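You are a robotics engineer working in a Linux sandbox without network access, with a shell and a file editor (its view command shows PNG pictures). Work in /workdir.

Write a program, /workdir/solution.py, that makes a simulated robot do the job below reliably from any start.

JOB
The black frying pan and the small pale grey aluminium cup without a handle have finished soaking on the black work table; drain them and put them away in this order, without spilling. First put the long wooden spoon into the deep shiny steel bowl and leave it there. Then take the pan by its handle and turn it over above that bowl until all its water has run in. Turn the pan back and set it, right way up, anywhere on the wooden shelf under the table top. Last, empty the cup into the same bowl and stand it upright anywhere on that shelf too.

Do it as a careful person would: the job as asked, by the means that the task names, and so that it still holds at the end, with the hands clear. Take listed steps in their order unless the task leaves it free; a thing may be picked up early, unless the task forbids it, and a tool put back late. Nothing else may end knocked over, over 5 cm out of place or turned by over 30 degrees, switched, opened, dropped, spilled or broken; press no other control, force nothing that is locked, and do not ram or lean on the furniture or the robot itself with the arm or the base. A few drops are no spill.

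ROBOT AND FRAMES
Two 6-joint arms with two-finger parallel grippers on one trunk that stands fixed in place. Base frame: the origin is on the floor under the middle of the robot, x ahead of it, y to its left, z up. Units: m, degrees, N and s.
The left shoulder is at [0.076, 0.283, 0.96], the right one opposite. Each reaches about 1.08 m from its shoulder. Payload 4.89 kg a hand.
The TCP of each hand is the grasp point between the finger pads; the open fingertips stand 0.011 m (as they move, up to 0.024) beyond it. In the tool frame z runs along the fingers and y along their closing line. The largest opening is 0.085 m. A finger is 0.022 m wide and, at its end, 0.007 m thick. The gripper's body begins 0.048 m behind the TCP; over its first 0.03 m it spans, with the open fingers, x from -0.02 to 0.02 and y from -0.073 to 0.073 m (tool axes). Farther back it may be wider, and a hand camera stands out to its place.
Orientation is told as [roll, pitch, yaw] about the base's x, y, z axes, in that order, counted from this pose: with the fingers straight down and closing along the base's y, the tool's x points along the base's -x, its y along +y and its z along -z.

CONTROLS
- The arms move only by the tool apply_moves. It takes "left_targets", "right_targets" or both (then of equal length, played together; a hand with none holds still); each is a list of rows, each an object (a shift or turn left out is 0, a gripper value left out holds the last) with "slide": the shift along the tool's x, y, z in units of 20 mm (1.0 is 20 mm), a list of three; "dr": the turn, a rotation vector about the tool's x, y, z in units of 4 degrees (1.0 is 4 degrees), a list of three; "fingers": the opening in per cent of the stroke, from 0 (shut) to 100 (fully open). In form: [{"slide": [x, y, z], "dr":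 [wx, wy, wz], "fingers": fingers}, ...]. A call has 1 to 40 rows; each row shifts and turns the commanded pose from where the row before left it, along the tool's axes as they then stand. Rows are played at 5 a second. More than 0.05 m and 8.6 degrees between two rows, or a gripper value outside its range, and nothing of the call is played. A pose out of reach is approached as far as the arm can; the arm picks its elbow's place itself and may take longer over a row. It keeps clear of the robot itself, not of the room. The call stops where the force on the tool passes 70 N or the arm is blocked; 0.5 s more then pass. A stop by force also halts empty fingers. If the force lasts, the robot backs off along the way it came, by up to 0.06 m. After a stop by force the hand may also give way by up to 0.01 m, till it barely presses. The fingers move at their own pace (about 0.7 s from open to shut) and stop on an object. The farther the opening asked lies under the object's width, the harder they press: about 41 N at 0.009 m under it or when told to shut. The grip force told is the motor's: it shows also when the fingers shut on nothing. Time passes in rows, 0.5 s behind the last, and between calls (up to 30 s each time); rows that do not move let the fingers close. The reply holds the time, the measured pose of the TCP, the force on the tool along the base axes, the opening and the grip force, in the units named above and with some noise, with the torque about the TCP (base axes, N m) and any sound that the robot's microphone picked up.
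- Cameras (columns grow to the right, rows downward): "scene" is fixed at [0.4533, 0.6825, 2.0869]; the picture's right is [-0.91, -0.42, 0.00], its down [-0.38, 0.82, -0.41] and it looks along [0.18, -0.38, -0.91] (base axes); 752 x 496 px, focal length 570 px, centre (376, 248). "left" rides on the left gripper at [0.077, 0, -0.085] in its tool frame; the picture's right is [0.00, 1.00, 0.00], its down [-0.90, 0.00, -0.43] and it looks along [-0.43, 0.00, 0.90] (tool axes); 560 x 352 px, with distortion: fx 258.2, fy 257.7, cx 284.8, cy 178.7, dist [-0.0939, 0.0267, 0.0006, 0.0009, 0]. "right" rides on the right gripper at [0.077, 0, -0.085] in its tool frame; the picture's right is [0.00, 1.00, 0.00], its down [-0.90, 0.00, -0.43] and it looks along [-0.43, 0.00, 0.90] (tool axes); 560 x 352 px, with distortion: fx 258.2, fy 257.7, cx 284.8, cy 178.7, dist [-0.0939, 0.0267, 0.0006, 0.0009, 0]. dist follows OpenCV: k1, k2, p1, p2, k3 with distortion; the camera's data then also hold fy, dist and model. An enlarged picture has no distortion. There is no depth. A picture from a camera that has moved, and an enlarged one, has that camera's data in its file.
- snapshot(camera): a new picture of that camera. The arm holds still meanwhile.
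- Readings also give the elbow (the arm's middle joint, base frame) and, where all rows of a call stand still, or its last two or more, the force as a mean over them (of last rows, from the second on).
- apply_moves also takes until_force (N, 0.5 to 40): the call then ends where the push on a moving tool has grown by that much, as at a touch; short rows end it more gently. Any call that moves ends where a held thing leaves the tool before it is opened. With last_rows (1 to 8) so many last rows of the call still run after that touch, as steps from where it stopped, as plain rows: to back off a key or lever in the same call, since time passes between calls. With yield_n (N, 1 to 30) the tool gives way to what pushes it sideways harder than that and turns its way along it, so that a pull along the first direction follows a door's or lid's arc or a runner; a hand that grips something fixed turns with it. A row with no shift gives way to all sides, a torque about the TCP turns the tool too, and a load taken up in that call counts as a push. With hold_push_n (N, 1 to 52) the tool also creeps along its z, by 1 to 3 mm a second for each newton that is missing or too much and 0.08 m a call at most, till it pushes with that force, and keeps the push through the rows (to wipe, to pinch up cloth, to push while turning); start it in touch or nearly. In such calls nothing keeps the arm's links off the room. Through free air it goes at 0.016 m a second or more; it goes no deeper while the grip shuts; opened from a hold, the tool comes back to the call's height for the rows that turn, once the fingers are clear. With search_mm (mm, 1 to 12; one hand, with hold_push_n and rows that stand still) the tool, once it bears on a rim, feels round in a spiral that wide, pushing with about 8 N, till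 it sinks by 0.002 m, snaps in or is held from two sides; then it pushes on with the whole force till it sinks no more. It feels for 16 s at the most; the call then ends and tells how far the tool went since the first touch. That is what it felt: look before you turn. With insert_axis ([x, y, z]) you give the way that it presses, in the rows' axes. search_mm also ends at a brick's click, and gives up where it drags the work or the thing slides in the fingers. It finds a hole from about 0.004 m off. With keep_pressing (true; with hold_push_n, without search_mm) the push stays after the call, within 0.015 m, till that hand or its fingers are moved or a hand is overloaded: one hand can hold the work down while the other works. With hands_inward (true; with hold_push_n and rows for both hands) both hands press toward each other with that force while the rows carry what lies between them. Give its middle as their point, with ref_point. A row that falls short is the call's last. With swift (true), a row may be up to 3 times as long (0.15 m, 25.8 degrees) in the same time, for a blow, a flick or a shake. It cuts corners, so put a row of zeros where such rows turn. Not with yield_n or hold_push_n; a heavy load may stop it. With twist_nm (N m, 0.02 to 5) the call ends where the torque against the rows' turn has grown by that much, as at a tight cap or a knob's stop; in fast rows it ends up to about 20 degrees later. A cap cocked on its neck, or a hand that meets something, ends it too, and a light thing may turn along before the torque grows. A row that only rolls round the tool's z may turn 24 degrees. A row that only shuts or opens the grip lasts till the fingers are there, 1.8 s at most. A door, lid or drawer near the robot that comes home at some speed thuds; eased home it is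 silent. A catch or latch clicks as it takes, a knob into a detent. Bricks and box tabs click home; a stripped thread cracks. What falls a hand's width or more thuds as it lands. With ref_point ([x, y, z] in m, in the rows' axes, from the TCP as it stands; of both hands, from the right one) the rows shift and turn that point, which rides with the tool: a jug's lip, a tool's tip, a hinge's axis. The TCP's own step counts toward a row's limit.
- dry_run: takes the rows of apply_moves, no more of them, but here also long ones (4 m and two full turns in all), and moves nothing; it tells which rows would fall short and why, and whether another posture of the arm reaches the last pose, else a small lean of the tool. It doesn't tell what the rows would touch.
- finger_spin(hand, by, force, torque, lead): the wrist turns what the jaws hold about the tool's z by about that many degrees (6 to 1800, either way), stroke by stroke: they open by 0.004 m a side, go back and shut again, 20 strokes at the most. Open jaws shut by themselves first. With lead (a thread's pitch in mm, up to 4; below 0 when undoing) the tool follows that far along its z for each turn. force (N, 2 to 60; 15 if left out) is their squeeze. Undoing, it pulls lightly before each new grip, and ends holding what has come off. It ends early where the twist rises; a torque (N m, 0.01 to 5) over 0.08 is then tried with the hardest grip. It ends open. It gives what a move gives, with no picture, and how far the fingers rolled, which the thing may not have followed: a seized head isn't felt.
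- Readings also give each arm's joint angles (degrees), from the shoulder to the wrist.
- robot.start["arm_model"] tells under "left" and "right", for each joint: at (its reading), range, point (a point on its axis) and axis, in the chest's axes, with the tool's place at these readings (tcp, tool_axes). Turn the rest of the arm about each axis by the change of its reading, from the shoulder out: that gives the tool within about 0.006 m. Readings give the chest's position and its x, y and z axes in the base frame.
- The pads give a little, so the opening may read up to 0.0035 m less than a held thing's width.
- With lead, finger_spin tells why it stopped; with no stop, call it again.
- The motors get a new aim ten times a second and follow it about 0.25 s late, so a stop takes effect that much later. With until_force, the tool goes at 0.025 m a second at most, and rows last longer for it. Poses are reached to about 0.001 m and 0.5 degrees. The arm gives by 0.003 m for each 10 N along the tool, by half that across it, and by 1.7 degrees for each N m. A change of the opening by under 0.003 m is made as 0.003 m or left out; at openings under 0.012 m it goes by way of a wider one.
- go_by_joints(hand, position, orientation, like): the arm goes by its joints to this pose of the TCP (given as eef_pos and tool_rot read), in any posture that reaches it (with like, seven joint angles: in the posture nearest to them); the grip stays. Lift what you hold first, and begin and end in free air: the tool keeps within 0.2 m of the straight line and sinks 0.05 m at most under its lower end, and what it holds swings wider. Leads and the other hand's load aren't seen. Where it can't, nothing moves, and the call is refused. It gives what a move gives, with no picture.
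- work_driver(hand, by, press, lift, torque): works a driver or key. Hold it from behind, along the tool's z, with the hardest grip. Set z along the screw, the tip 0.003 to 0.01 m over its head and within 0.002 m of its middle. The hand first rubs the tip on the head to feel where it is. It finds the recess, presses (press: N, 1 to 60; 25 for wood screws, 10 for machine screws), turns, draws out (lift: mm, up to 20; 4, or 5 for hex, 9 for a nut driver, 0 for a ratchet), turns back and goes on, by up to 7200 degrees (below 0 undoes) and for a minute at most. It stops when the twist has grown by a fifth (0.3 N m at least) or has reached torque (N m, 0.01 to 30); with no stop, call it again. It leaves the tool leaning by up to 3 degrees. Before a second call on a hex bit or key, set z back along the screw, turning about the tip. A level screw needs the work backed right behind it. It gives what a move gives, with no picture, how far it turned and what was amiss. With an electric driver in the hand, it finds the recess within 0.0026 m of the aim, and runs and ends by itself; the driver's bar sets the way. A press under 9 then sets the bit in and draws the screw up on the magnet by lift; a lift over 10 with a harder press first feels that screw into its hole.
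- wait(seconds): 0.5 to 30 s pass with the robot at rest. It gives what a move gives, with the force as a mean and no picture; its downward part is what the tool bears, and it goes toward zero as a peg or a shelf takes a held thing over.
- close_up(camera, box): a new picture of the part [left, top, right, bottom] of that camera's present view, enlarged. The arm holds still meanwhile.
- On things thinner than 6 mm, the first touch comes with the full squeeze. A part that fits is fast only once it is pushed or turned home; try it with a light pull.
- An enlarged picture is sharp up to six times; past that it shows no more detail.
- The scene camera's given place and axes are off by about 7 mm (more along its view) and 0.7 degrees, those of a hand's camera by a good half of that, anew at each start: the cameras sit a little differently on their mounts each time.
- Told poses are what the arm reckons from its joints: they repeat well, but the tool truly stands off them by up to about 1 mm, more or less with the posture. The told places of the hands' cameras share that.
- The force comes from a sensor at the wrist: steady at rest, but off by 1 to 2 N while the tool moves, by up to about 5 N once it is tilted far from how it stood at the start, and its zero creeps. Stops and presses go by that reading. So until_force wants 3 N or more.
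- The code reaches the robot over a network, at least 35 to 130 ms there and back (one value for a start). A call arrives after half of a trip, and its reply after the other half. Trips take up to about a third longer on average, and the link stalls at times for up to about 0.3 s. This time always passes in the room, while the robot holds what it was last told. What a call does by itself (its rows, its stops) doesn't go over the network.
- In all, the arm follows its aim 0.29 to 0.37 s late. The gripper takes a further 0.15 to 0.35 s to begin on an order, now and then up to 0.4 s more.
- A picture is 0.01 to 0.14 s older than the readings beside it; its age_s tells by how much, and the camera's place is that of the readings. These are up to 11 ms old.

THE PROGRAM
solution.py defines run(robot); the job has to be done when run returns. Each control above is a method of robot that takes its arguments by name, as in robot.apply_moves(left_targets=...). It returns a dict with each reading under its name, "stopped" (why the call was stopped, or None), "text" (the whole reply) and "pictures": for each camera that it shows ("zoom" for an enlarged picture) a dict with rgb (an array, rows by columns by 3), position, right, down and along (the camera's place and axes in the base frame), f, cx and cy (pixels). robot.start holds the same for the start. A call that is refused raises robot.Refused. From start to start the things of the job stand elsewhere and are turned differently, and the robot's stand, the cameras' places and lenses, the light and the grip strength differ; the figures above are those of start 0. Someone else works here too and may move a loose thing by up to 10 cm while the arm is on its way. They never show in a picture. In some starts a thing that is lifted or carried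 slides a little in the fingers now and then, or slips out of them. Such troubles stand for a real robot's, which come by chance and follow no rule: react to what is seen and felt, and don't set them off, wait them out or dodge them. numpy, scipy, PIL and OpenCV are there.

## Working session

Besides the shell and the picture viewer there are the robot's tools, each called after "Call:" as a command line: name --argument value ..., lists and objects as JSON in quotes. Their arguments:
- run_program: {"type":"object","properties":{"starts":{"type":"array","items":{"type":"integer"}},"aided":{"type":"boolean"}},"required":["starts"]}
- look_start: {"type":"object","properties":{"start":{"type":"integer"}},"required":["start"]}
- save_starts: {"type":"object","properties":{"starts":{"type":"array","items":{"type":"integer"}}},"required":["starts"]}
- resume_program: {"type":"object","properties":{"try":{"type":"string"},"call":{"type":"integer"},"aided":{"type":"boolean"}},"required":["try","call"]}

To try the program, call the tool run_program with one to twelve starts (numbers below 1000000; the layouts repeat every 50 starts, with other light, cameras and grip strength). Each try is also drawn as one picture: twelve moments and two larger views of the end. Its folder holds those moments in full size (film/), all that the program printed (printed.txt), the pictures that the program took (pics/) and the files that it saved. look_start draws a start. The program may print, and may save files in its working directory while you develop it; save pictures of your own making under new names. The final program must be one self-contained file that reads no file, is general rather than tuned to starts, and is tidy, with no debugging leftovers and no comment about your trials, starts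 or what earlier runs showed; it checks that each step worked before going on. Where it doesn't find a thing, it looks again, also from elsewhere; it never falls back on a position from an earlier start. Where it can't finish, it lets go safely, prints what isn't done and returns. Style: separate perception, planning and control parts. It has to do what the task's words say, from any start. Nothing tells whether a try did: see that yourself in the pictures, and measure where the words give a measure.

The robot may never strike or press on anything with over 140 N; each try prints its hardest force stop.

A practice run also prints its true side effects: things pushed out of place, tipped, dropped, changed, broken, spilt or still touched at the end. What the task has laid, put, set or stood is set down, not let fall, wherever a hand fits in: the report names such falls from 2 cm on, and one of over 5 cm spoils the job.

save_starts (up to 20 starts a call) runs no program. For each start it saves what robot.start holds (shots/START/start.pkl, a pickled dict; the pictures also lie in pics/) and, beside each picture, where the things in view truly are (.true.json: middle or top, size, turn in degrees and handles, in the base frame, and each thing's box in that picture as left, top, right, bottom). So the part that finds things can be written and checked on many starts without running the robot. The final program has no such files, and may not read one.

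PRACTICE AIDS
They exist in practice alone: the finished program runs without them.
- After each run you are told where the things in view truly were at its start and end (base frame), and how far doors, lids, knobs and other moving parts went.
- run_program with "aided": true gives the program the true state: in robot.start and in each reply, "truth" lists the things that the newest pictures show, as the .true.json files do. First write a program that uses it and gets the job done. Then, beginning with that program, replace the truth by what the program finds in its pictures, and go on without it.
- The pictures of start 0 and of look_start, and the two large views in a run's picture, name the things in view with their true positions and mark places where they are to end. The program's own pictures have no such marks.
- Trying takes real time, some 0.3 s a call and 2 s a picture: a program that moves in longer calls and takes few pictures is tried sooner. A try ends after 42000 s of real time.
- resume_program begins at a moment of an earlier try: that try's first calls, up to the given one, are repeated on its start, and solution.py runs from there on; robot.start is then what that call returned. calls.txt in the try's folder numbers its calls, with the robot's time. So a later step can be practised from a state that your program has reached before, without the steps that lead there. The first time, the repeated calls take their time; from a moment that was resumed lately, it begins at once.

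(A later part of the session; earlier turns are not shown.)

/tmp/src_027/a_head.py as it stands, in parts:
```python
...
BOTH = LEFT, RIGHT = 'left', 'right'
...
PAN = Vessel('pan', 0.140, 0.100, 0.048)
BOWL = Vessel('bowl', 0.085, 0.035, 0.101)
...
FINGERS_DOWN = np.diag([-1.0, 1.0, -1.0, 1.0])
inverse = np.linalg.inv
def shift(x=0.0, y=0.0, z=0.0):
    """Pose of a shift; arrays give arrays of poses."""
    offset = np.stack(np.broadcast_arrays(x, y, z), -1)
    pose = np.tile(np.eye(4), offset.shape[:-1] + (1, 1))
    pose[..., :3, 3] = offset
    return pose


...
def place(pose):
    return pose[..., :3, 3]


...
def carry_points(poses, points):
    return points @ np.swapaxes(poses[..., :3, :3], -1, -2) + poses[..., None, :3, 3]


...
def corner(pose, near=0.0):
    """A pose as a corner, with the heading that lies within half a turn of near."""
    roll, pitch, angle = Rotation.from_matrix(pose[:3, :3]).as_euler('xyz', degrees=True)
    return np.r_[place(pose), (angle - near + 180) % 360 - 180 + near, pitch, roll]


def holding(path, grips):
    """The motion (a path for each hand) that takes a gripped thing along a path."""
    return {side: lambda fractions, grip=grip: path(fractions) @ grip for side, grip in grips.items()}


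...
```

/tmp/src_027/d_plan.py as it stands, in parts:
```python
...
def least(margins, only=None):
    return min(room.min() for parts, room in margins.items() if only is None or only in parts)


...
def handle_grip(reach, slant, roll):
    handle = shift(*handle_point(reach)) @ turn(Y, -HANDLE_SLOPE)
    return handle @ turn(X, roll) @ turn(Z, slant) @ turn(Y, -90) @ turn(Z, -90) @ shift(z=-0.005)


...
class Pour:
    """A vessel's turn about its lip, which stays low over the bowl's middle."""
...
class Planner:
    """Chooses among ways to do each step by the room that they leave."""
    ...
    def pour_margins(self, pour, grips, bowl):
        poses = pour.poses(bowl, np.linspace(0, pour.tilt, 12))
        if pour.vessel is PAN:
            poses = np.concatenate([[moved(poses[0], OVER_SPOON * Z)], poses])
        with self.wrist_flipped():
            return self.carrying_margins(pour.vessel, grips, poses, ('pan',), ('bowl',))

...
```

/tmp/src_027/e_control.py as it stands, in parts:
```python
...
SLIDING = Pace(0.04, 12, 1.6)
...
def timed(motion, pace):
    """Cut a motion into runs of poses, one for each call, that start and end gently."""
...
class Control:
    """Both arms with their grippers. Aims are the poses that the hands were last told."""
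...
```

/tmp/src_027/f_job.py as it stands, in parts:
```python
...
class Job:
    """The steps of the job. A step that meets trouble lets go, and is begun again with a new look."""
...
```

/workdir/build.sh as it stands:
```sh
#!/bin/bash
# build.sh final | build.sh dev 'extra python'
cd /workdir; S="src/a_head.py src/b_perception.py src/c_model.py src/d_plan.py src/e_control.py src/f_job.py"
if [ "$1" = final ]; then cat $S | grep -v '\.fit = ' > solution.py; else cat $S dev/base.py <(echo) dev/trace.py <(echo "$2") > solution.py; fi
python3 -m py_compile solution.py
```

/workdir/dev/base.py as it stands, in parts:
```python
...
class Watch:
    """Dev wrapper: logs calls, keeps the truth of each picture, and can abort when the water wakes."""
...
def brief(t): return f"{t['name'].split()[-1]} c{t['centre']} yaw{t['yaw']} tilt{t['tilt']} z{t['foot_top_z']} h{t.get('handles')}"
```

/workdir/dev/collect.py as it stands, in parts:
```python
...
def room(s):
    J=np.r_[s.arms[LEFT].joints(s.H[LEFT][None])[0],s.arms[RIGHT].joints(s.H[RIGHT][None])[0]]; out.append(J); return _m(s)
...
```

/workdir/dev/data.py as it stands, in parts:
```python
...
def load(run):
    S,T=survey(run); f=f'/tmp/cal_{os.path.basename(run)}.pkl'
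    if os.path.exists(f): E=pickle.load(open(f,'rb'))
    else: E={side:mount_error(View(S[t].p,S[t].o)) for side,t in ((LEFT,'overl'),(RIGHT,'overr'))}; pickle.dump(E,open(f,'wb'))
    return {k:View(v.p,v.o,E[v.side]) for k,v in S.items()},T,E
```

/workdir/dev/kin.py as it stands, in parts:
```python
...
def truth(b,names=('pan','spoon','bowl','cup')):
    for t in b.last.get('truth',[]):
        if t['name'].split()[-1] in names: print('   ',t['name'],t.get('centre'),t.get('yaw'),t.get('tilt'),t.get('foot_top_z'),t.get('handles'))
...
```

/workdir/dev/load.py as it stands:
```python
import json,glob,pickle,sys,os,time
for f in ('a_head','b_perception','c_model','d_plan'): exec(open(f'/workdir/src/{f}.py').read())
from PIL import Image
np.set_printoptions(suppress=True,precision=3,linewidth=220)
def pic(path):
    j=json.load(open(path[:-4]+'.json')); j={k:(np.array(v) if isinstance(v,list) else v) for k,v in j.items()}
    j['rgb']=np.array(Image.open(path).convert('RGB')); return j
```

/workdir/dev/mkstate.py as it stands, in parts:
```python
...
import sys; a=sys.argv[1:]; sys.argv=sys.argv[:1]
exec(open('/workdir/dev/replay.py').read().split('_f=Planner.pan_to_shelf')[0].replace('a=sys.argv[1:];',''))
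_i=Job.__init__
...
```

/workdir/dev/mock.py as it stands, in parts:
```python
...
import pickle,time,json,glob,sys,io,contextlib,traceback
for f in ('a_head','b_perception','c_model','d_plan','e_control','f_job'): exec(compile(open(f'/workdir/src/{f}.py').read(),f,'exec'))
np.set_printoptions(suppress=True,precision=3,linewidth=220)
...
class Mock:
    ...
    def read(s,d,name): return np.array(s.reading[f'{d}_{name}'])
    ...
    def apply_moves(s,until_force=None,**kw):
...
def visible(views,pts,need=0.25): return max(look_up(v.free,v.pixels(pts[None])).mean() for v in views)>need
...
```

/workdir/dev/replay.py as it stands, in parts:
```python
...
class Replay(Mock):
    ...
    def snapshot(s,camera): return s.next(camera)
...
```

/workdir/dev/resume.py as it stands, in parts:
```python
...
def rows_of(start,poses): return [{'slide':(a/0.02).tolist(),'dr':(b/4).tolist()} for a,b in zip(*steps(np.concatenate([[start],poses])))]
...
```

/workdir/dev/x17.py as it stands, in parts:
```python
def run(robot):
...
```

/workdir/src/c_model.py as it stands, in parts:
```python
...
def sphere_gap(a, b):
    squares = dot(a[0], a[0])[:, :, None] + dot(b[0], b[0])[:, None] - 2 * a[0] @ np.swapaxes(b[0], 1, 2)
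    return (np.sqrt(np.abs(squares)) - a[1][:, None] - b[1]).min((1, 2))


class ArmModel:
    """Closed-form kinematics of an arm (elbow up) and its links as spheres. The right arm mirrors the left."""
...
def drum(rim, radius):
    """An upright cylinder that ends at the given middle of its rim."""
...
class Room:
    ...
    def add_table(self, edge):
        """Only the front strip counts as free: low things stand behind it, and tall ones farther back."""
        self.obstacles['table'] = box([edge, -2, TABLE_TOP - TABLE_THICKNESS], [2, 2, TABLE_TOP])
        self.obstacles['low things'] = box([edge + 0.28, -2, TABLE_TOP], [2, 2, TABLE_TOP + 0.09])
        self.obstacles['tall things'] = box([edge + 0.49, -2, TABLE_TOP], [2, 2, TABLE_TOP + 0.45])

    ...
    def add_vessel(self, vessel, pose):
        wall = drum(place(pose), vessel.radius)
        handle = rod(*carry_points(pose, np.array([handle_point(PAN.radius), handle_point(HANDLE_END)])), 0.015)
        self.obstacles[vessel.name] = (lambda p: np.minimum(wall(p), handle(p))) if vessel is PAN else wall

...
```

View /workdir/v/a.jpg

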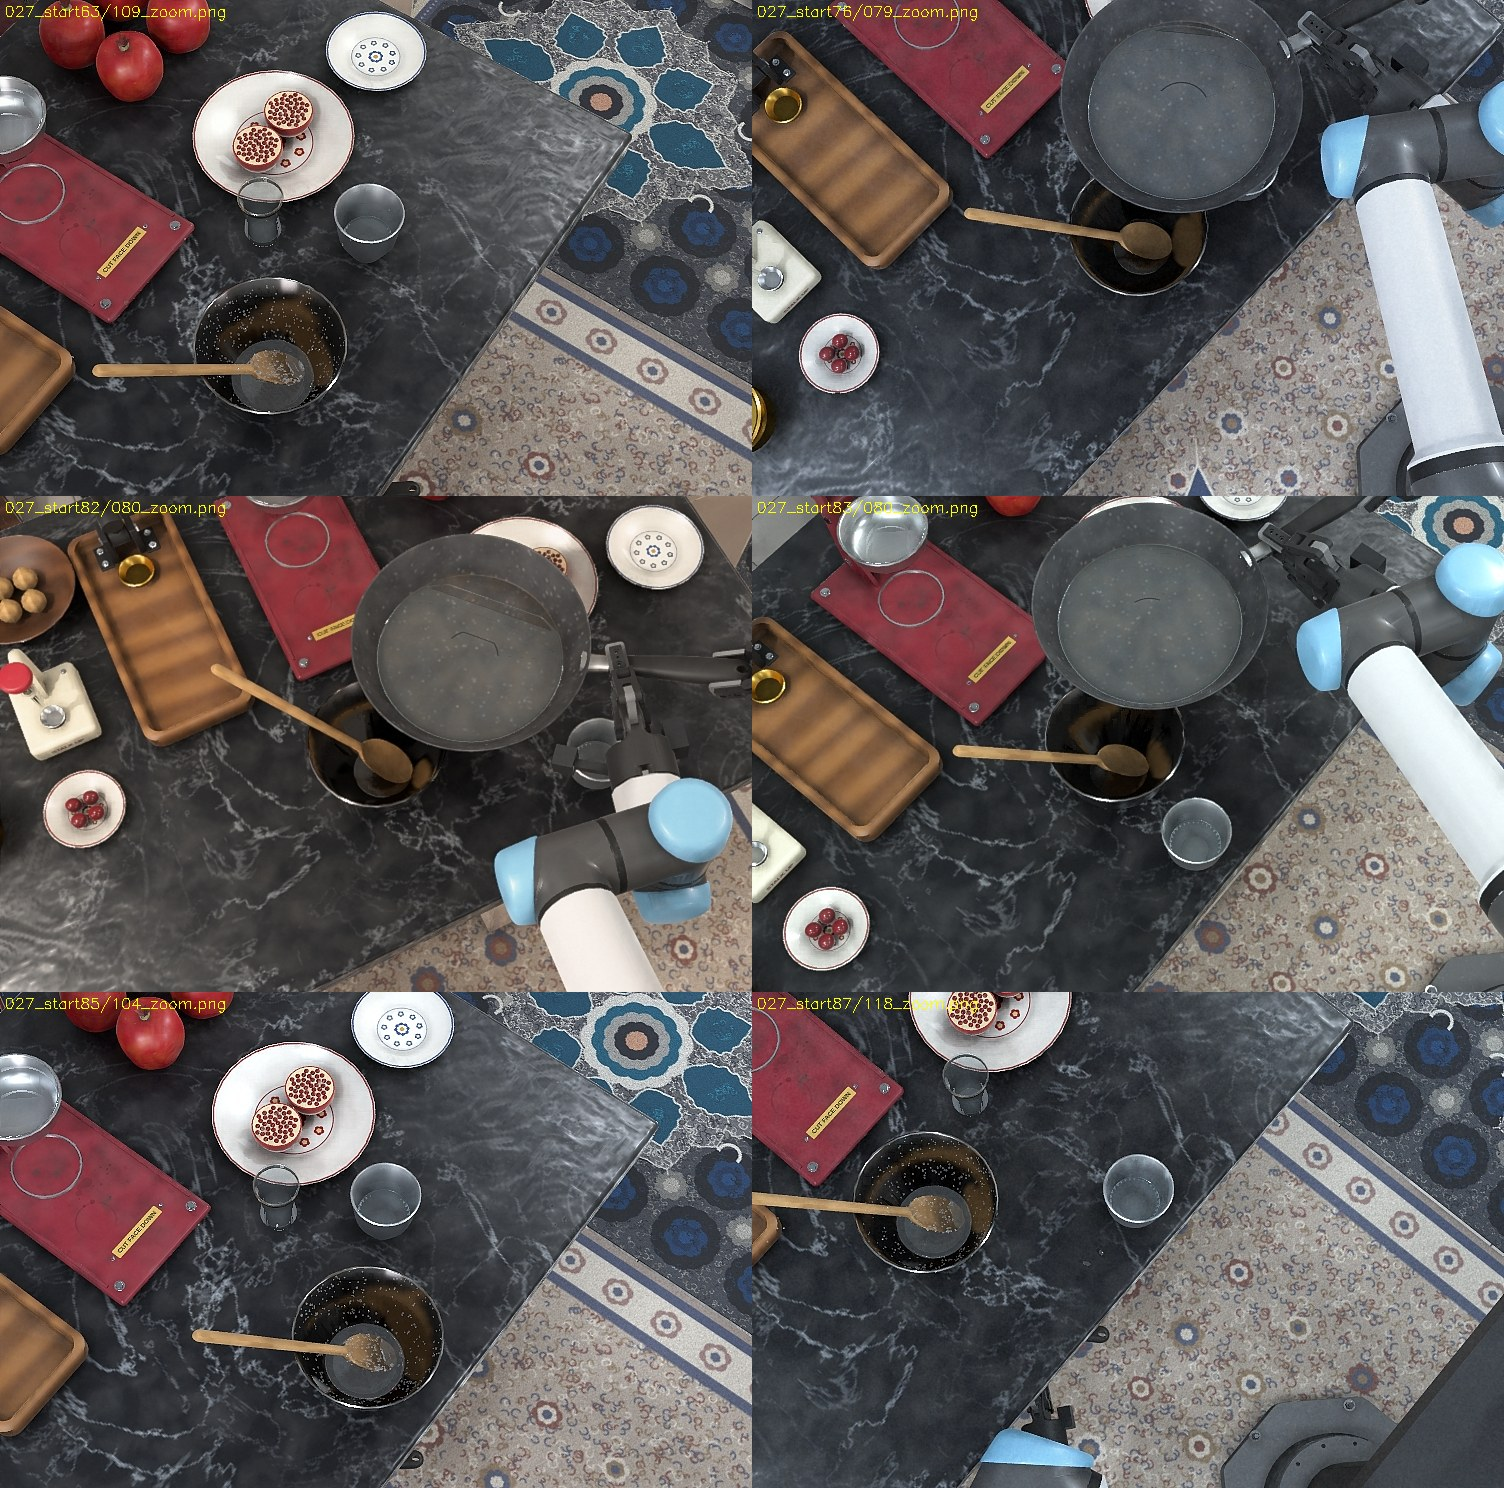

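```bash
cd /workdir && cat dev/replay.py; ls /tmp/src_027; cat runs/027_start60/pics/042_left.json
```

```text
"""Replays a run's pictures through the real perception with the kinematic mock: gives the plans of that run."""
import sys; a=sys.argv[1:]; __name__='x'
exec(open('/workdir/dev/mock.py').read().split('def visible(views')[0])
from PIL import Image
def pic(path):
    j=json.load(open(path[:-4]+'.json')); j={k:(np.array(v) if isinstance(v,list) else v) for k,v in j.items()}
    j['rgb']=np.array(Image.open(path).convert('RGB')); return j
class Stop(BaseException): pass
class Replay(Mock):
    def __init__(s,run):
        k=int(run.split('start')[-1]); super().__init__(k%50,'n'); s.files=[f for f in sorted(glob.glob(run+'/pics/*.png')) if '/000_' not in f]
        s.start=dict(s.start); s.start['pictures']={c:pic(f'{run}/pics/000_{c}.png') for c in('scene','left','right')}
    def next(s,name):
        f=s.files.pop(0); assert name in f,(name,f); s.n+=1; return {'pictures':{name:pic(f)}}
    def snapshot(s,camera): return s.next(camera)
    def close_up(s,camera,box): return s.next('zoom')
def pairs(P,moves):
    L={}; J={}
    for d in BOTH:
        J[d]=P.arms[d].joints(moves[d]); L[d]=P.arms[d].links(J[d],moves[d])
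    R={(x,y):sphere_gap(L[LEFT][x],L[RIGHT][y]) for x in L[LEFT] for y in L[RIGHT]}
    for k,v in R.items():
        if v.min()<0.08 and k!=('hand','hand'): print('  L',k[0],'R',k[1],(v*1000).round().astype(int))
    for k,v in P.room.margins(moves).items():
        if v.min()<0.06 and k[1] in('joints','itself','stand'): print('  ',k,(v*1000).round().astype(int))
    return J
_f=Planner.pan_to_shelf
def f(s,grips,start):
    r=_f(s,grips,start); runs=timed(holding(r,grips),CARRYING); print([len(x[LEFT]) for x in runs],'edge',s.edge,s.shelf.front,s.shelf.right)
    moves={d:np.concatenate([x[d] for x in runs])[1::2] for d in BOTH}; J=pairs(s,moves)
    if len(a)==1: print(np.c_[[corner(p@inverse(grips[LEFT]),240) for p in moves[LEFT]]*np.array([1000,1000,1000,1,1,1]),J[LEFT],J[RIGHT]].round().astype(int))
    print('fastest joint/row',[np.abs(np.diff(J[d],axis=0)).max(0).round(0)/2 for d in BOTH])
    pickle.dump((s.edge,s.shelf.__dict__,runs,start),open('/tmp/route_%s.pkl'%r_.split('start')[-1],'wb'))
    raise Stop
Planner.pan_to_shelf=f
for r_ in a:
    print(r_); M=Replay(r_)
    try: run(M)
    except Stop: pass
a_head.py
b_perception.py
c_model.py
d_plan.py
e_control.py
f_job.py
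{"position": [0.9406, 0.4965, 1.2232], "right": [0.0042, -1.0, -0.0004], "down": [-0.9668, -0.0041, 0.2552], "along": [-0.2552, -0.0007, -0.9669], "f": 258.2, "cx": 284.8, "cy": 178.7, "fy": 257.7, "dist": [-0.0939, 0.0267, 0.0006, 0.0009, 0], "model": "radial", "age_s": 0.041}
```

```bash
cd /workdir && cat > dev/replay60.py <<'EOF'
import sys; __name__='x'
src=open('/workdir/dev/mock.py').read().split('def visible(views')[0].replace('/workdir/src/','/tmp/src_027/')
exec(src)
exec('from PIL import Image'+open('/workdir/dev/replay.py').read().split('from PIL import Image')[1].split('def pairs')[0])
_carry=Job.carry
def carry(s,path,pace):
    if pace is SLIDING:
        runs=timed(holding(path,s.grips),pace); print([len(r[LEFT]) for r in runs], place(s.aims[LEFT]), [corner(r[LEFT][-1]@FINGERS_DOWN) for r in runs])
        pickle.dump((runs,s.aims[LEFT],s.grips[LEFT]),open('/workdir/dev/slide60.pkl','wb'))
        P=np.concatenate([r[LEFT] for r in runs])@inverse(s.grips[LEFT])
        print(np.array([corner(p,-70)[[0,1,3]]*[1000,1000,1] for p in P[::3]]).round(1))
        raise Stop
    _carry(s,path,pace)
Job.carry=carry
M=Replay('runs/027_start60')
try: run(M)
except Stop: pass
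EOF
OMP_NUM_THREADS=1 python3 dev/replay60.py
```

```text
[39, 39] [0.907 0.499 0.978] [array([  0.759,   0.405,   0.978, 121.945,  11.   ,   0.   ]), array([ 0.548,  0.315,  0.978, 50.   , 11.   ,  0.   ])]
[[ 726.9  498.2    0.3]
 [ 721.4  498.8    0.3]
 [ 703.5  501.     0.1]
 [ 680.1  505.7   -1.1]
 [ 663.9  517.8   -6.3]
 [ 663.9  528.3  -13.4]
 [ 663.9  536.2  -20.4]
 [ 663.9  543.1  -27.5]
 [ 663.9  548.7  -34.5]
 [ 663.9  552.5  -41.6]
 [ 663.9  555.2  -48.7]
 [ 663.9  556.9  -55. ]
 [ 663.9  557.5  -57.8]
 [ 663.9  557.5  -58.1]
 [ 663.9  557.8  -59.7]
 [ 663.9  558.5  -65.1]
 [ 663.9  559.   -72.2]
 [ 663.9  559.1  -79.2]
 [ 663.9  557.1  -86.3]
 [ 663.9  552.2  -93.3]
 [ 663.9  543.9 -100.4]
 [ 663.9  531.5 -107.4]
 [ 663.9  514.3 -114.5]
 [ 663.9  491.3 -121.5]
 [ 663.9  466.4 -127.4]
 [ 663.9  454.1 -129.8]]
```

```bash
cd /workdir && cat > dev/x18.py <<'EOF'
def run(robot):
    global W
    W=Watch(robot,True); W.verbose=('left',); C=Control(W)
    runs,start,grip=pickle.load(open('/workdir/dev/slide60.pkl','rb')); poses=runs[0]['left']
    rows=rows_of(start,poses)
    def scaled(r,k): return {n:(np.array(v)*k).tolist() for n,v in r.items()}
    try:
        W.apply_moves(left_targets=rows[:K]+[scaled(rows[K+i],k) for i,k in enumerate((0.9,0.7,0.45,0.2,0.05))])
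    except Woke: print('woke')
    W.snapshot(camera='left'); print(brief(W.truth['pan']))
EOF
./build.sh dev "$(cat dev/resume.py dev/x18.py; echo K=9)"
```

```text
(no output)
```

Call:
resume_program --try "027_start60" --call 36 --aided true

```text
start 60: the program ran to its end; ended at 75 s after 2 calls; force stops 0; side effects: frying pan is still touched; picture: runs/041_start60/film.png
truly, at the start (base frame, m): wooden spoon middle [0.731, 0.5, 0.984], turned -90.0 degrees; deep steel bowl middle [0.723, 0.116, 0.978], turned -163.0 degrees; frying pan middle [0.818, 0.5, 0.971], turned 0.0 degrees; aluminium cup middle [0.685, -0.183, 0.968], turned 173.0 degrees
truly, at the end (base frame, m): wooden spoon middle [0.767, 0.179, 1.033], turned -126.0 degrees; deep steel bowl middle [0.725, 0.119, 0.978], turned -163.0 degrees; frying pan middle [0.763, 0.503, 0.971], turned -1.0 degrees; aluminium cup middle [0.685, -0.183, 0.968], turned 173.0 degrees; sour cherry middle [0.893, 0.578, 0.942], turned -90.0 degrees; sour cherry middle [0.916, 0.578, 0.942], turned -90.0 degrees; saucer middle [0.905, 0.59, 0.937], turned -90.0 degrees; sour cherry middle [0.893, 0.601, 0.942], turned -90.0 degrees; sour cherry middle [0.916, 0.601, 0.942], turned -90.0 degrees; cherry stoner plunger middle [1.03, 0.58, 1.071], slid to -0.0 (shut 0.0, open 0.022); cherry stoner middle [1.05, 0.58, 0.991], turned -90.0 degrees; brass mortar middle [0.94, 0.74, 0.964], turned -90.0 degrees; nutcracker middle [1.115, 0.41, 0.96], turned -90.0 degrees; pinch of saffron middle [1.075, 0.718, 0.937], turned -90.0 degrees; saucer middle [1.075, 0.73, 0.937], turned -90.0 degrees; walnut middle [1.221, 0.553, 0.947], turned 0.0 degrees
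truly, parts that move: cherry stoner plunger slides from 0 (shut) to 22 (open) mm: -0 at the start, -0 to -0 on the way, -0 at the end
  #1 apply t=74.6 real=13/4.4 | l F[-0.4, -0.3, -1.7] T[-0.14, 0.07, 0.29] o24.5 
pan c[0.763, 0.503, 0.971] yaw-1.0 tilt0 z[0.928, 1.015] h[[0.922, 0.499, 0.993]]
```

```bash
cd /workdir && ./build.sh dev "$(cat dev/resume.py dev/x18.py; echo K=20)"
```

```text
(no output)
```

Call:
resume_program --try "027_start60" --call 36 --aided true

```text
start 60: the program ran to its end; ended at 77 s after 2 calls; force stops 0; side effects: frying pan is still touched; picture: runs/042_start60/film.png
truly, at the start (base frame, m): wooden spoon middle [0.731, 0.5, 0.984], turned -90.0 degrees; deep steel bowl middle [0.723, 0.116, 0.978], turned -163.0 degrees; frying pan middle [0.818, 0.5, 0.971], turned 0.0 degrees; aluminium cup middle [0.685, -0.183, 0.968], turned 173.0 degrees
truly, at the end (base frame, m): wooden spoon middle [0.767, 0.179, 1.033], turned -126.0 degrees; deep steel bowl middle [0.725, 0.119, 0.978], turned -163.0 degrees; frying pan middle [0.742, 0.496, 0.972], turned -25.0 degrees; aluminium cup middle [0.685, -0.183, 0.968], turned 173.0 degrees; sour cherry middle [0.893, 0.578, 0.942], turned -90.0 degrees; sour cherry middle [0.916, 0.578, 0.942], turned -90.0 degrees; saucer middle [0.905, 0.59, 0.937], turned -90.0 degrees; sour cherry middle [0.893, 0.601, 0.942], turned -90.0 degrees; sour cherry middle [0.916, 0.601, 0.942], turned -90.0 degrees; cherry stoner plunger middle [1.03, 0.58, 1.071], slid to -0.0 (shut 0.0, open 0.022); cherry stoner middle [1.05, 0.58, 0.991], turned -90.0 degrees; nutcracker middle [1.115, 0.41, 0.96], turned -90.0 degrees; brass mortar middle [0.94, 0.74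, 0.964], turned -90.0 degrees; pinch of saffron middle [1.075, 0.718, 0.937], turned -90.0 degrees; saucer middle [1.075, 0.73, 0.937], turned -90.0 degrees; tea glass middle [0.88, 0.06, 0.969], turned -90.0 degrees
truly, parts that move: cherry stoner plunger slides from 0 (shut) to 22 (open) mm: -0 at the start, -0 to -0 on the way, -0 at the end
  #1 apply t=76.8 real=19/6.6 | l F[-2.1, 0.4, -1.7] T[-0.24, -0.25, 0.19] o24.5 
pan c[0.742, 0.496, 0.972] yaw-25.0 tilt0 z[0.928, 1.017] h[[0.887, 0.428, 0.994]]
```

```bash
cd /workdir && sed -i 's/W.apply_moves(left_targets=rows\[:K\].*/W.apply_moves(left_targets=rows[:K]+[scaled(rows[K+i],k) for i,k in enumerate((0.9,0.7,0.45,0.2,0.05)) if K+i<len(rows)])/' dev/x18.py && ./build.sh dev "$(cat dev/resume.py dev/x18.py; echo K=39)"
```

```text
(no output)
```

Call:
resume_program --try "027_start60" --call 36

```text
start 60: the program crashed; ended at 79 s after 2 calls; force stops 0; side effects: frying pan is still touched; picture: runs/043_start60/film.png
truly, at the start (base frame, m): wooden spoon middle [0.731, 0.5, 0.984], turned -90.0 degrees; deep steel bowl middle [0.723, 0.116, 0.978], turned -163.0 degrees; frying pan middle [0.818, 0.5, 0.971], turned 0.0 degrees; aluminium cup middle [0.685, -0.183, 0.968], turned 173.0 degrees
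truly, at the end (base frame, m): wooden spoon middle [0.767, 0.179, 1.033], turned -126.0 degrees; deep steel bowl middle [0.725, 0.119, 0.978], turned -163.0 degrees; frying pan middle [0.709, 0.477, 0.971], turned -55.0 degrees; aluminium cup middle [0.685, -0.183, 0.968], turned 173.0 degrees; sour cherry middle [0.893, 0.578, 0.942], turned -90.0 degrees; sour cherry middle [0.916, 0.578, 0.942], turned -90.0 degrees; saucer middle [0.905, 0.59, 0.937], turned -90.0 degrees; sour cherry middle [0.893, 0.601, 0.942], turned -90.0 degrees; sour cherry middle [0.916, 0.601, 0.942], turned -90.0 degrees; cherry stoner plunger middle [1.03, 0.58, 1.071], slid to -0.0 (shut 0.0, open 0.022); cherry stoner middle [1.05, 0.58, 0.991], turned -90.0 degrees; nutcracker middle [1.115, 0.41, 0.96], turned -90.0 degrees; tea glass middle [0.88, 0.06, 0.969], turned -90.0 degrees; brass mortar middle [0.94, 0.74, 0.964], turned -90.0 degrees; pomegranate press middle [1.108, 0.19, 1.031], turned -90.0 degrees; brass pestle middle [0.875, 0.835, 0.998], turned -90.0 degrees
truly, parts that move: cherry stoner plunger slides from 0 (shut) to 22 (open) mm: -0 at the start, -0 to -0 on the way, -0 at the end
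  #1 apply t=78.7 real=26/8.5 | l F[-1.1, -0.5, -0.7] T[-0.04, 0.07, 0.44] o24.5 
Traceback (most recent call last):
  File "solution.py", line 1787, in run
    W.snapshot(camera='left'); print(brief(W.truth['pan']))
                                           ~~~~~~~^^^^^^^
KeyError: 'pan'
```

```bash
cd /workdir && cat > solution.py <<'EOF'
def run(robot):
    print(robot.start['text'])
EOF
```

```text
(no output)
```

Call:
resume_program --try "027_start60" --call 37

```text
start 60: the program ran to its end; ended at 79 s after 0 calls; force stops 0; side effects: frying pan is still touched; picture: runs/044_start60/film.png
truly, at the start (base frame, m): wooden spoon middle [0.731, 0.5, 0.984], turned -90.0 degrees; deep steel bowl middle [0.723, 0.116, 0.978], turned -163.0 degrees; frying pan middle [0.818, 0.5, 0.971], turned 0.0 degrees; aluminium cup middle [0.685, -0.183, 0.968], turned 173.0 degrees
truly, at the end (base frame, m): wooden spoon middle [0.767, 0.179, 1.033], turned -126.0 degrees; deep steel bowl middle [0.725, 0.119, 0.978], turned -163.0 degrees; frying pan middle [0.709, 0.477, 0.971], turned -55.0 degrees; aluminium cup middle [0.685, -0.183, 0.968], turned 173.0 degrees; sour cherry middle [0.893, 0.578, 0.942], turned -90.0 degrees; sour cherry middle [0.916, 0.578, 0.942], turned -90.0 degrees; saucer middle [0.905, 0.59, 0.937], turned -90.0 degrees; sour cherry middle [0.893, 0.601, 0.942], turned -90.0 degrees; sour cherry middle [0.916, 0.601, 0.942], turned -90.0 degrees; cherry stoner plunger middle [1.03, 0.58, 1.071], slid to -0.0 (shut 0.0, open 0.022); cherry stoner middle [1.05, 0.58, 0.991], turned -90.0 degrees; nutcracker middle [1.115, 0.41, 0.96], turned -90.0 degrees; tea glass middle [0.88, 0.06, 0.969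], turned -90.0 degrees; brass mortar middle [0.94, 0.74, 0.964], turned -90.0 degrees; pomegranate press middle [1.108, 0.19, 1.031], turned -90.0 degrees; brass pestle middle [0.875, 0.835, 0.998], turned -90.0 degrees
truly, parts that move: cherry stoner plunger slides from 0 (shut) to 22 (open) mm: -0 at the start, -0 to -0 on the way, -0 at the end
t: 78.9
left_eef_pos: [0.7592, 0.4052, 0.9779]
left_tool_rot: [0.1, 11.0, 122.9]
left_wrist_force: [-2.0, -0.5, -0.6]
left_wrist_torque: [-0.08, -0.15, 0.39]
left_opening: 0.0245
left_grasp_force: 43.0
left_joint angles: [-13.5, 26.8, 0.0, 82.5, 113.0, 79.6, 109.7]
left_elbow: [0.2479, 0.458, 1.3391]
right_eef_pos: [0.6428, -0.2298, 1.3957]
right_tool_rot: [-0.1, -29.6, 75.0]
right_wrist_force: [-0.1, 1.5, 1.3]
right_wrist_torque: [-0.27, -0.02, -0.08]
right_opening: 0.0852
right_grasp_force: 0.1
right_joint angles: [-6.2, 16.8, 0.0, 37.2, 59.1, 60.8, -79.8]
right_elbow: [0.1828, -0.4258, 1.3671]
left joints allow a turn about the tool's z of: [280.0, -60.0]
chest position: [-0.0, -0.0, 0.96]
chest axes: [[1.0, 0.0, -0.0001], [0.0, 1.0, 0.0], [0.0001, 0.0, 1.0]]
```

```bash
cd /workdir && cat > dev/e10.py <<'EOF'
exec(open('/workdir/dev/load.py').read())
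st=pickle.load(open('/workdir/shots/0/start.pkl','rb'))
H={LEFT:shift(0.45,0.33,1.28)@FINGERS_DOWN,RIGHT:shift(0.38,-0.04,1.28)@FINGERS_DOWN}
P=Planner(st,H); P.edge=0.57; P.room.add_table(0.57)
for slant in (-70,-77,-82):
    G={LEFT:handle_grip(0.175,slant,0),RIGHT:handle_grip(0.297,25,90)}
    pts=carry_points(G[LEFT],ArmModel.GRIPPER[:,:3]); wall=drum(np.zeros(3),0.14)
    print('slant',slant,'hand-pan',round((wall(pts)-ArmModel.GRIPPER[:,3]).min(),4),'hand-hand',sphere_gap(*[(carry_points(G[d][None],ArmModel.GRIPPER[:,:3]),ArmModel.GRIPPER[:,3]) for d in BOTH]))
    for lip in (46,50,54,58,62):
        out=[]
        for b in [(0.64,0.11),(0.64,0.25),(0.73,0.18),(0.82,0.11),(0.82,0.25),(0.73,0.05),(0.73,0.33)]:
            bowl=shift(*b,1.029); P.room.add_vessel(BOWL,bowl); R=[]
            for f,l in product((232,240,248),(270,280,290,300,310)):
                m=P.pour_margins(Pour(PAN,lip,f,l,132),G,bowl); k=min(m,key=lambda q:m[q].min()); R.append((least(m),f,l,k))
            r=max(R); out.append(f'{r[0]*1000:3.0f} {r[1]}/{r[2]} {r[3][0][0]}{r[3][1][:3]}')
        print(' ',lip,' | '.join(out))
EOF
OMP_NUM_THREADS=1 python3 dev/e10.py
```

```text
slant -70 hand-pan 0.0162 hand-hand [0.045]
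  46  -2 232/300 lits | -12 248/310 lits |  -1 232/310 lits |   0 232/290 lits |   0 248/300 lits |  -1 232/290 lits | -10 248/310 lits
  50   2 232/300 lits |  -1 248/310 lits |   4 232/300 lits |   6 232/290 lits |   6 232/300 lits |   5 232/280 lits |  -2 248/310 lits
  54   7 240/290 lits |   7 232/310 lits |   9 232/300 lits |  11 232/280 lits |  11 232/300 lits |  10 232/280 lits |   9 240/310 lits
  58  12 232/290 lits |  12 232/310 lits |  16 232/290 lits |  17 232/280 lits |  17 232/290 lits |  15 232/280 lits |  16 232/310 lits
  62  16 232/290 lits |  18 232/300 lits |  21 232/290 lits |  22 232/280 lits |  23 232/290 lits |  22 232/270 lits |  20 232/310 lits
slant -77 hand-pan 0.0017 hand-hand [0.059]
  46   6 240/300 lits |  -3 248/310 lits |   8 232/310 lits |   9 232/300 lits |   9 232/310 lits |   9 232/290 lits |  -4 248/310 lits
  50  12 232/300 lits |   7 248/310 lits |  14 232/300 lits |  16 232/290 lits |  16 232/300 lits |  14 232/290 lits |   6 248/310 lits
  54  17 232/300 lits |  18 232/310 lits |  20 232/300 lits |  21 232/280 lits |  21 232/300 lits |  21 232/280 lits |  17 248/310 lits
  58  24 232/290 lits |  21 240/310 llef |  25 232/300 lits |  27 232/280 llow |  27 232/290 lits |  27 232/280 lits |  27 232/310 lits
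  62  20 248/280 lbow |  15 232/300 lbow |  21 248/280 lits |  27 232/270 llow |  25 232/290 ltab |  30 232/270 lits |  20 248/300 lbow
slant -82 hand-pan -0.0089 hand-hand [0.068]
  46  13 232/310 lits |   2 248/310 lits |  16 232/310 lits |  16 232/300 lits |  17 232/310 lits |  16 232/290 lits |   1 248/310 lits
  50  20 232/300 lits |  13 248/310 lits |  21 232/310 lits |  23 232/290 lits |  23 240/300 lits |  22 232/290 lits |  12 248/310 lits
  54  21 248/290 lbow |  20 248/310 llef |  21 232/310 lbow |  28 232/290 llow |  28 232/300 llow |  27 240/280 lits |  21 248/310 lbow
  58  15 248/280 lbow |  10 248/300 lbow |  16 248/280 lits |  27 232/280 llow |  27 232/290 lbow |  24 240/270 lits |  16 248/300 lbow
  62  13 248/270 lbow |   5 248/280 lits |  14 248/270 lits |  25 232/270 ltab |  25 232/280 ltab |  15 240/270 lbow |  14 248/290 lbow
```

```bash
cd /workdir && for d in runs/*; do g=$(grep -ho ' g[0-9][0-9]' $d/printed.txt 2>/dev/null | sort | uniq -c | sort -rn | head -1 | awk '{print $2}'); p=$(grep -h 'pan_pour' $d/printed.txt 2>/dev/null | tail -1 | awk '{print $4,$5,$6,$7}'); [ -n "$g" ] && echo -n "${d#runs/} $g [$p]; "; done; echo; grep -h -A12 'pan_pour' runs/02[0-5]*/printed.txt | grep -E 'pan_pour|pour l|pour r| pour ' | cut -c1-220 | head -30
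```

```text
021_start0 g41 [46 248 280 120]; 021_start7 g33 [46 248 290 120]; 022_start0 g41 [46 248 280 120]; 022_start12 g41 [53 248 300 132]; 022_start7 g33 [46 248 290 120]; 023_start0 g41 [46 248 280 120]; 023_start26 g35 [46 248 290 120]; 023_start32 g40 [60 248 280 105]; 023_start33 g35 [46 248 290 120]; 023_start5 g20 [46 248 290 120]; 026_start16 g27 [46 248 300 132]; 026_start26 g35 [46 248 290 120]; 026_start32 g40 [60 248 280 105]; 026_start36 g36 [53 248 290 120]; 026_start39 g37 [46 248 300 132]; 028_start60 g43 [53 240 290 132]; 028_start79 g25 [46 248 290 120]; 029_start53 g34 []; 030_start71 g42 []; 
   t=17 #13 pan_pour 46 248 280 120
   t=15 #13 pan_pour 46 248 290 120
   t=17 #13 pan_pour 46 248 280 120
   t=130 #66 pan_pour 46 248 280 120
STOP at pour 73 real 444
   t=18 #13 pan_pour 53 248 300 132
   t=124 #65 pan_pour 53 248 300 132
STOP at pour 72 real 421
   t=15 #13 pan_pour 46 248 290 120
   t=122 #66 pan_pour 46 248 290 120
STOP at pour 73 real 419
   t=17 #13 pan_pour 46 248 280 120
   t=129 #66 pan_pour 46 248 280 120
   t=177 #79 pour r F[-5.8, 7.5, 4.7] o30.8 g41 | l F[4.3, -8.5, -11.5] o19.3 g41 | in hand [[-3, -13, -2], [-2, -3, -2]] tilt1 foot1.053
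   t=16 #13 pan_pour 46 248 290 120
   t=121 #66 pan_pour 46 248 290 120
   t=168 #79 pour r F[-0.9, -1.0, 12.0] o30.4 g35 | l F[2.0, -2.1, -18.0] o19.6 g35 | in hand [[2, -6, -1], [2, -1, 2]] tilt1 foot1.05
   t=17 #13 pan_pour 60 248 280 105
   t=18 #13 pan_pour 53 248 300 132
   t=122 #66 pan_pour 46 248 290 120
   t=170 #79 pour r F[-2.1, 5.3, 5.5] o30.8 g34 | l F[3.6, -5.3, -10.9] o19.1 g35 | in hand [[-4, -8, -3], [-4, -1, 1]] tilt2 foot1.046
   t=17 #13 pan_pour 46 248 290 120
   t=126 #66 pan_pour 46 248 290 120
   t=173 #79 pour r F[-0.8, 1.1, 9.6] o30.7 g20 | l F[3.6, -4.2, -17.2] o19.2 g20 | in hand [[-1, -8, 1], [0, -2, 2]] tilt1 foot1.053
```

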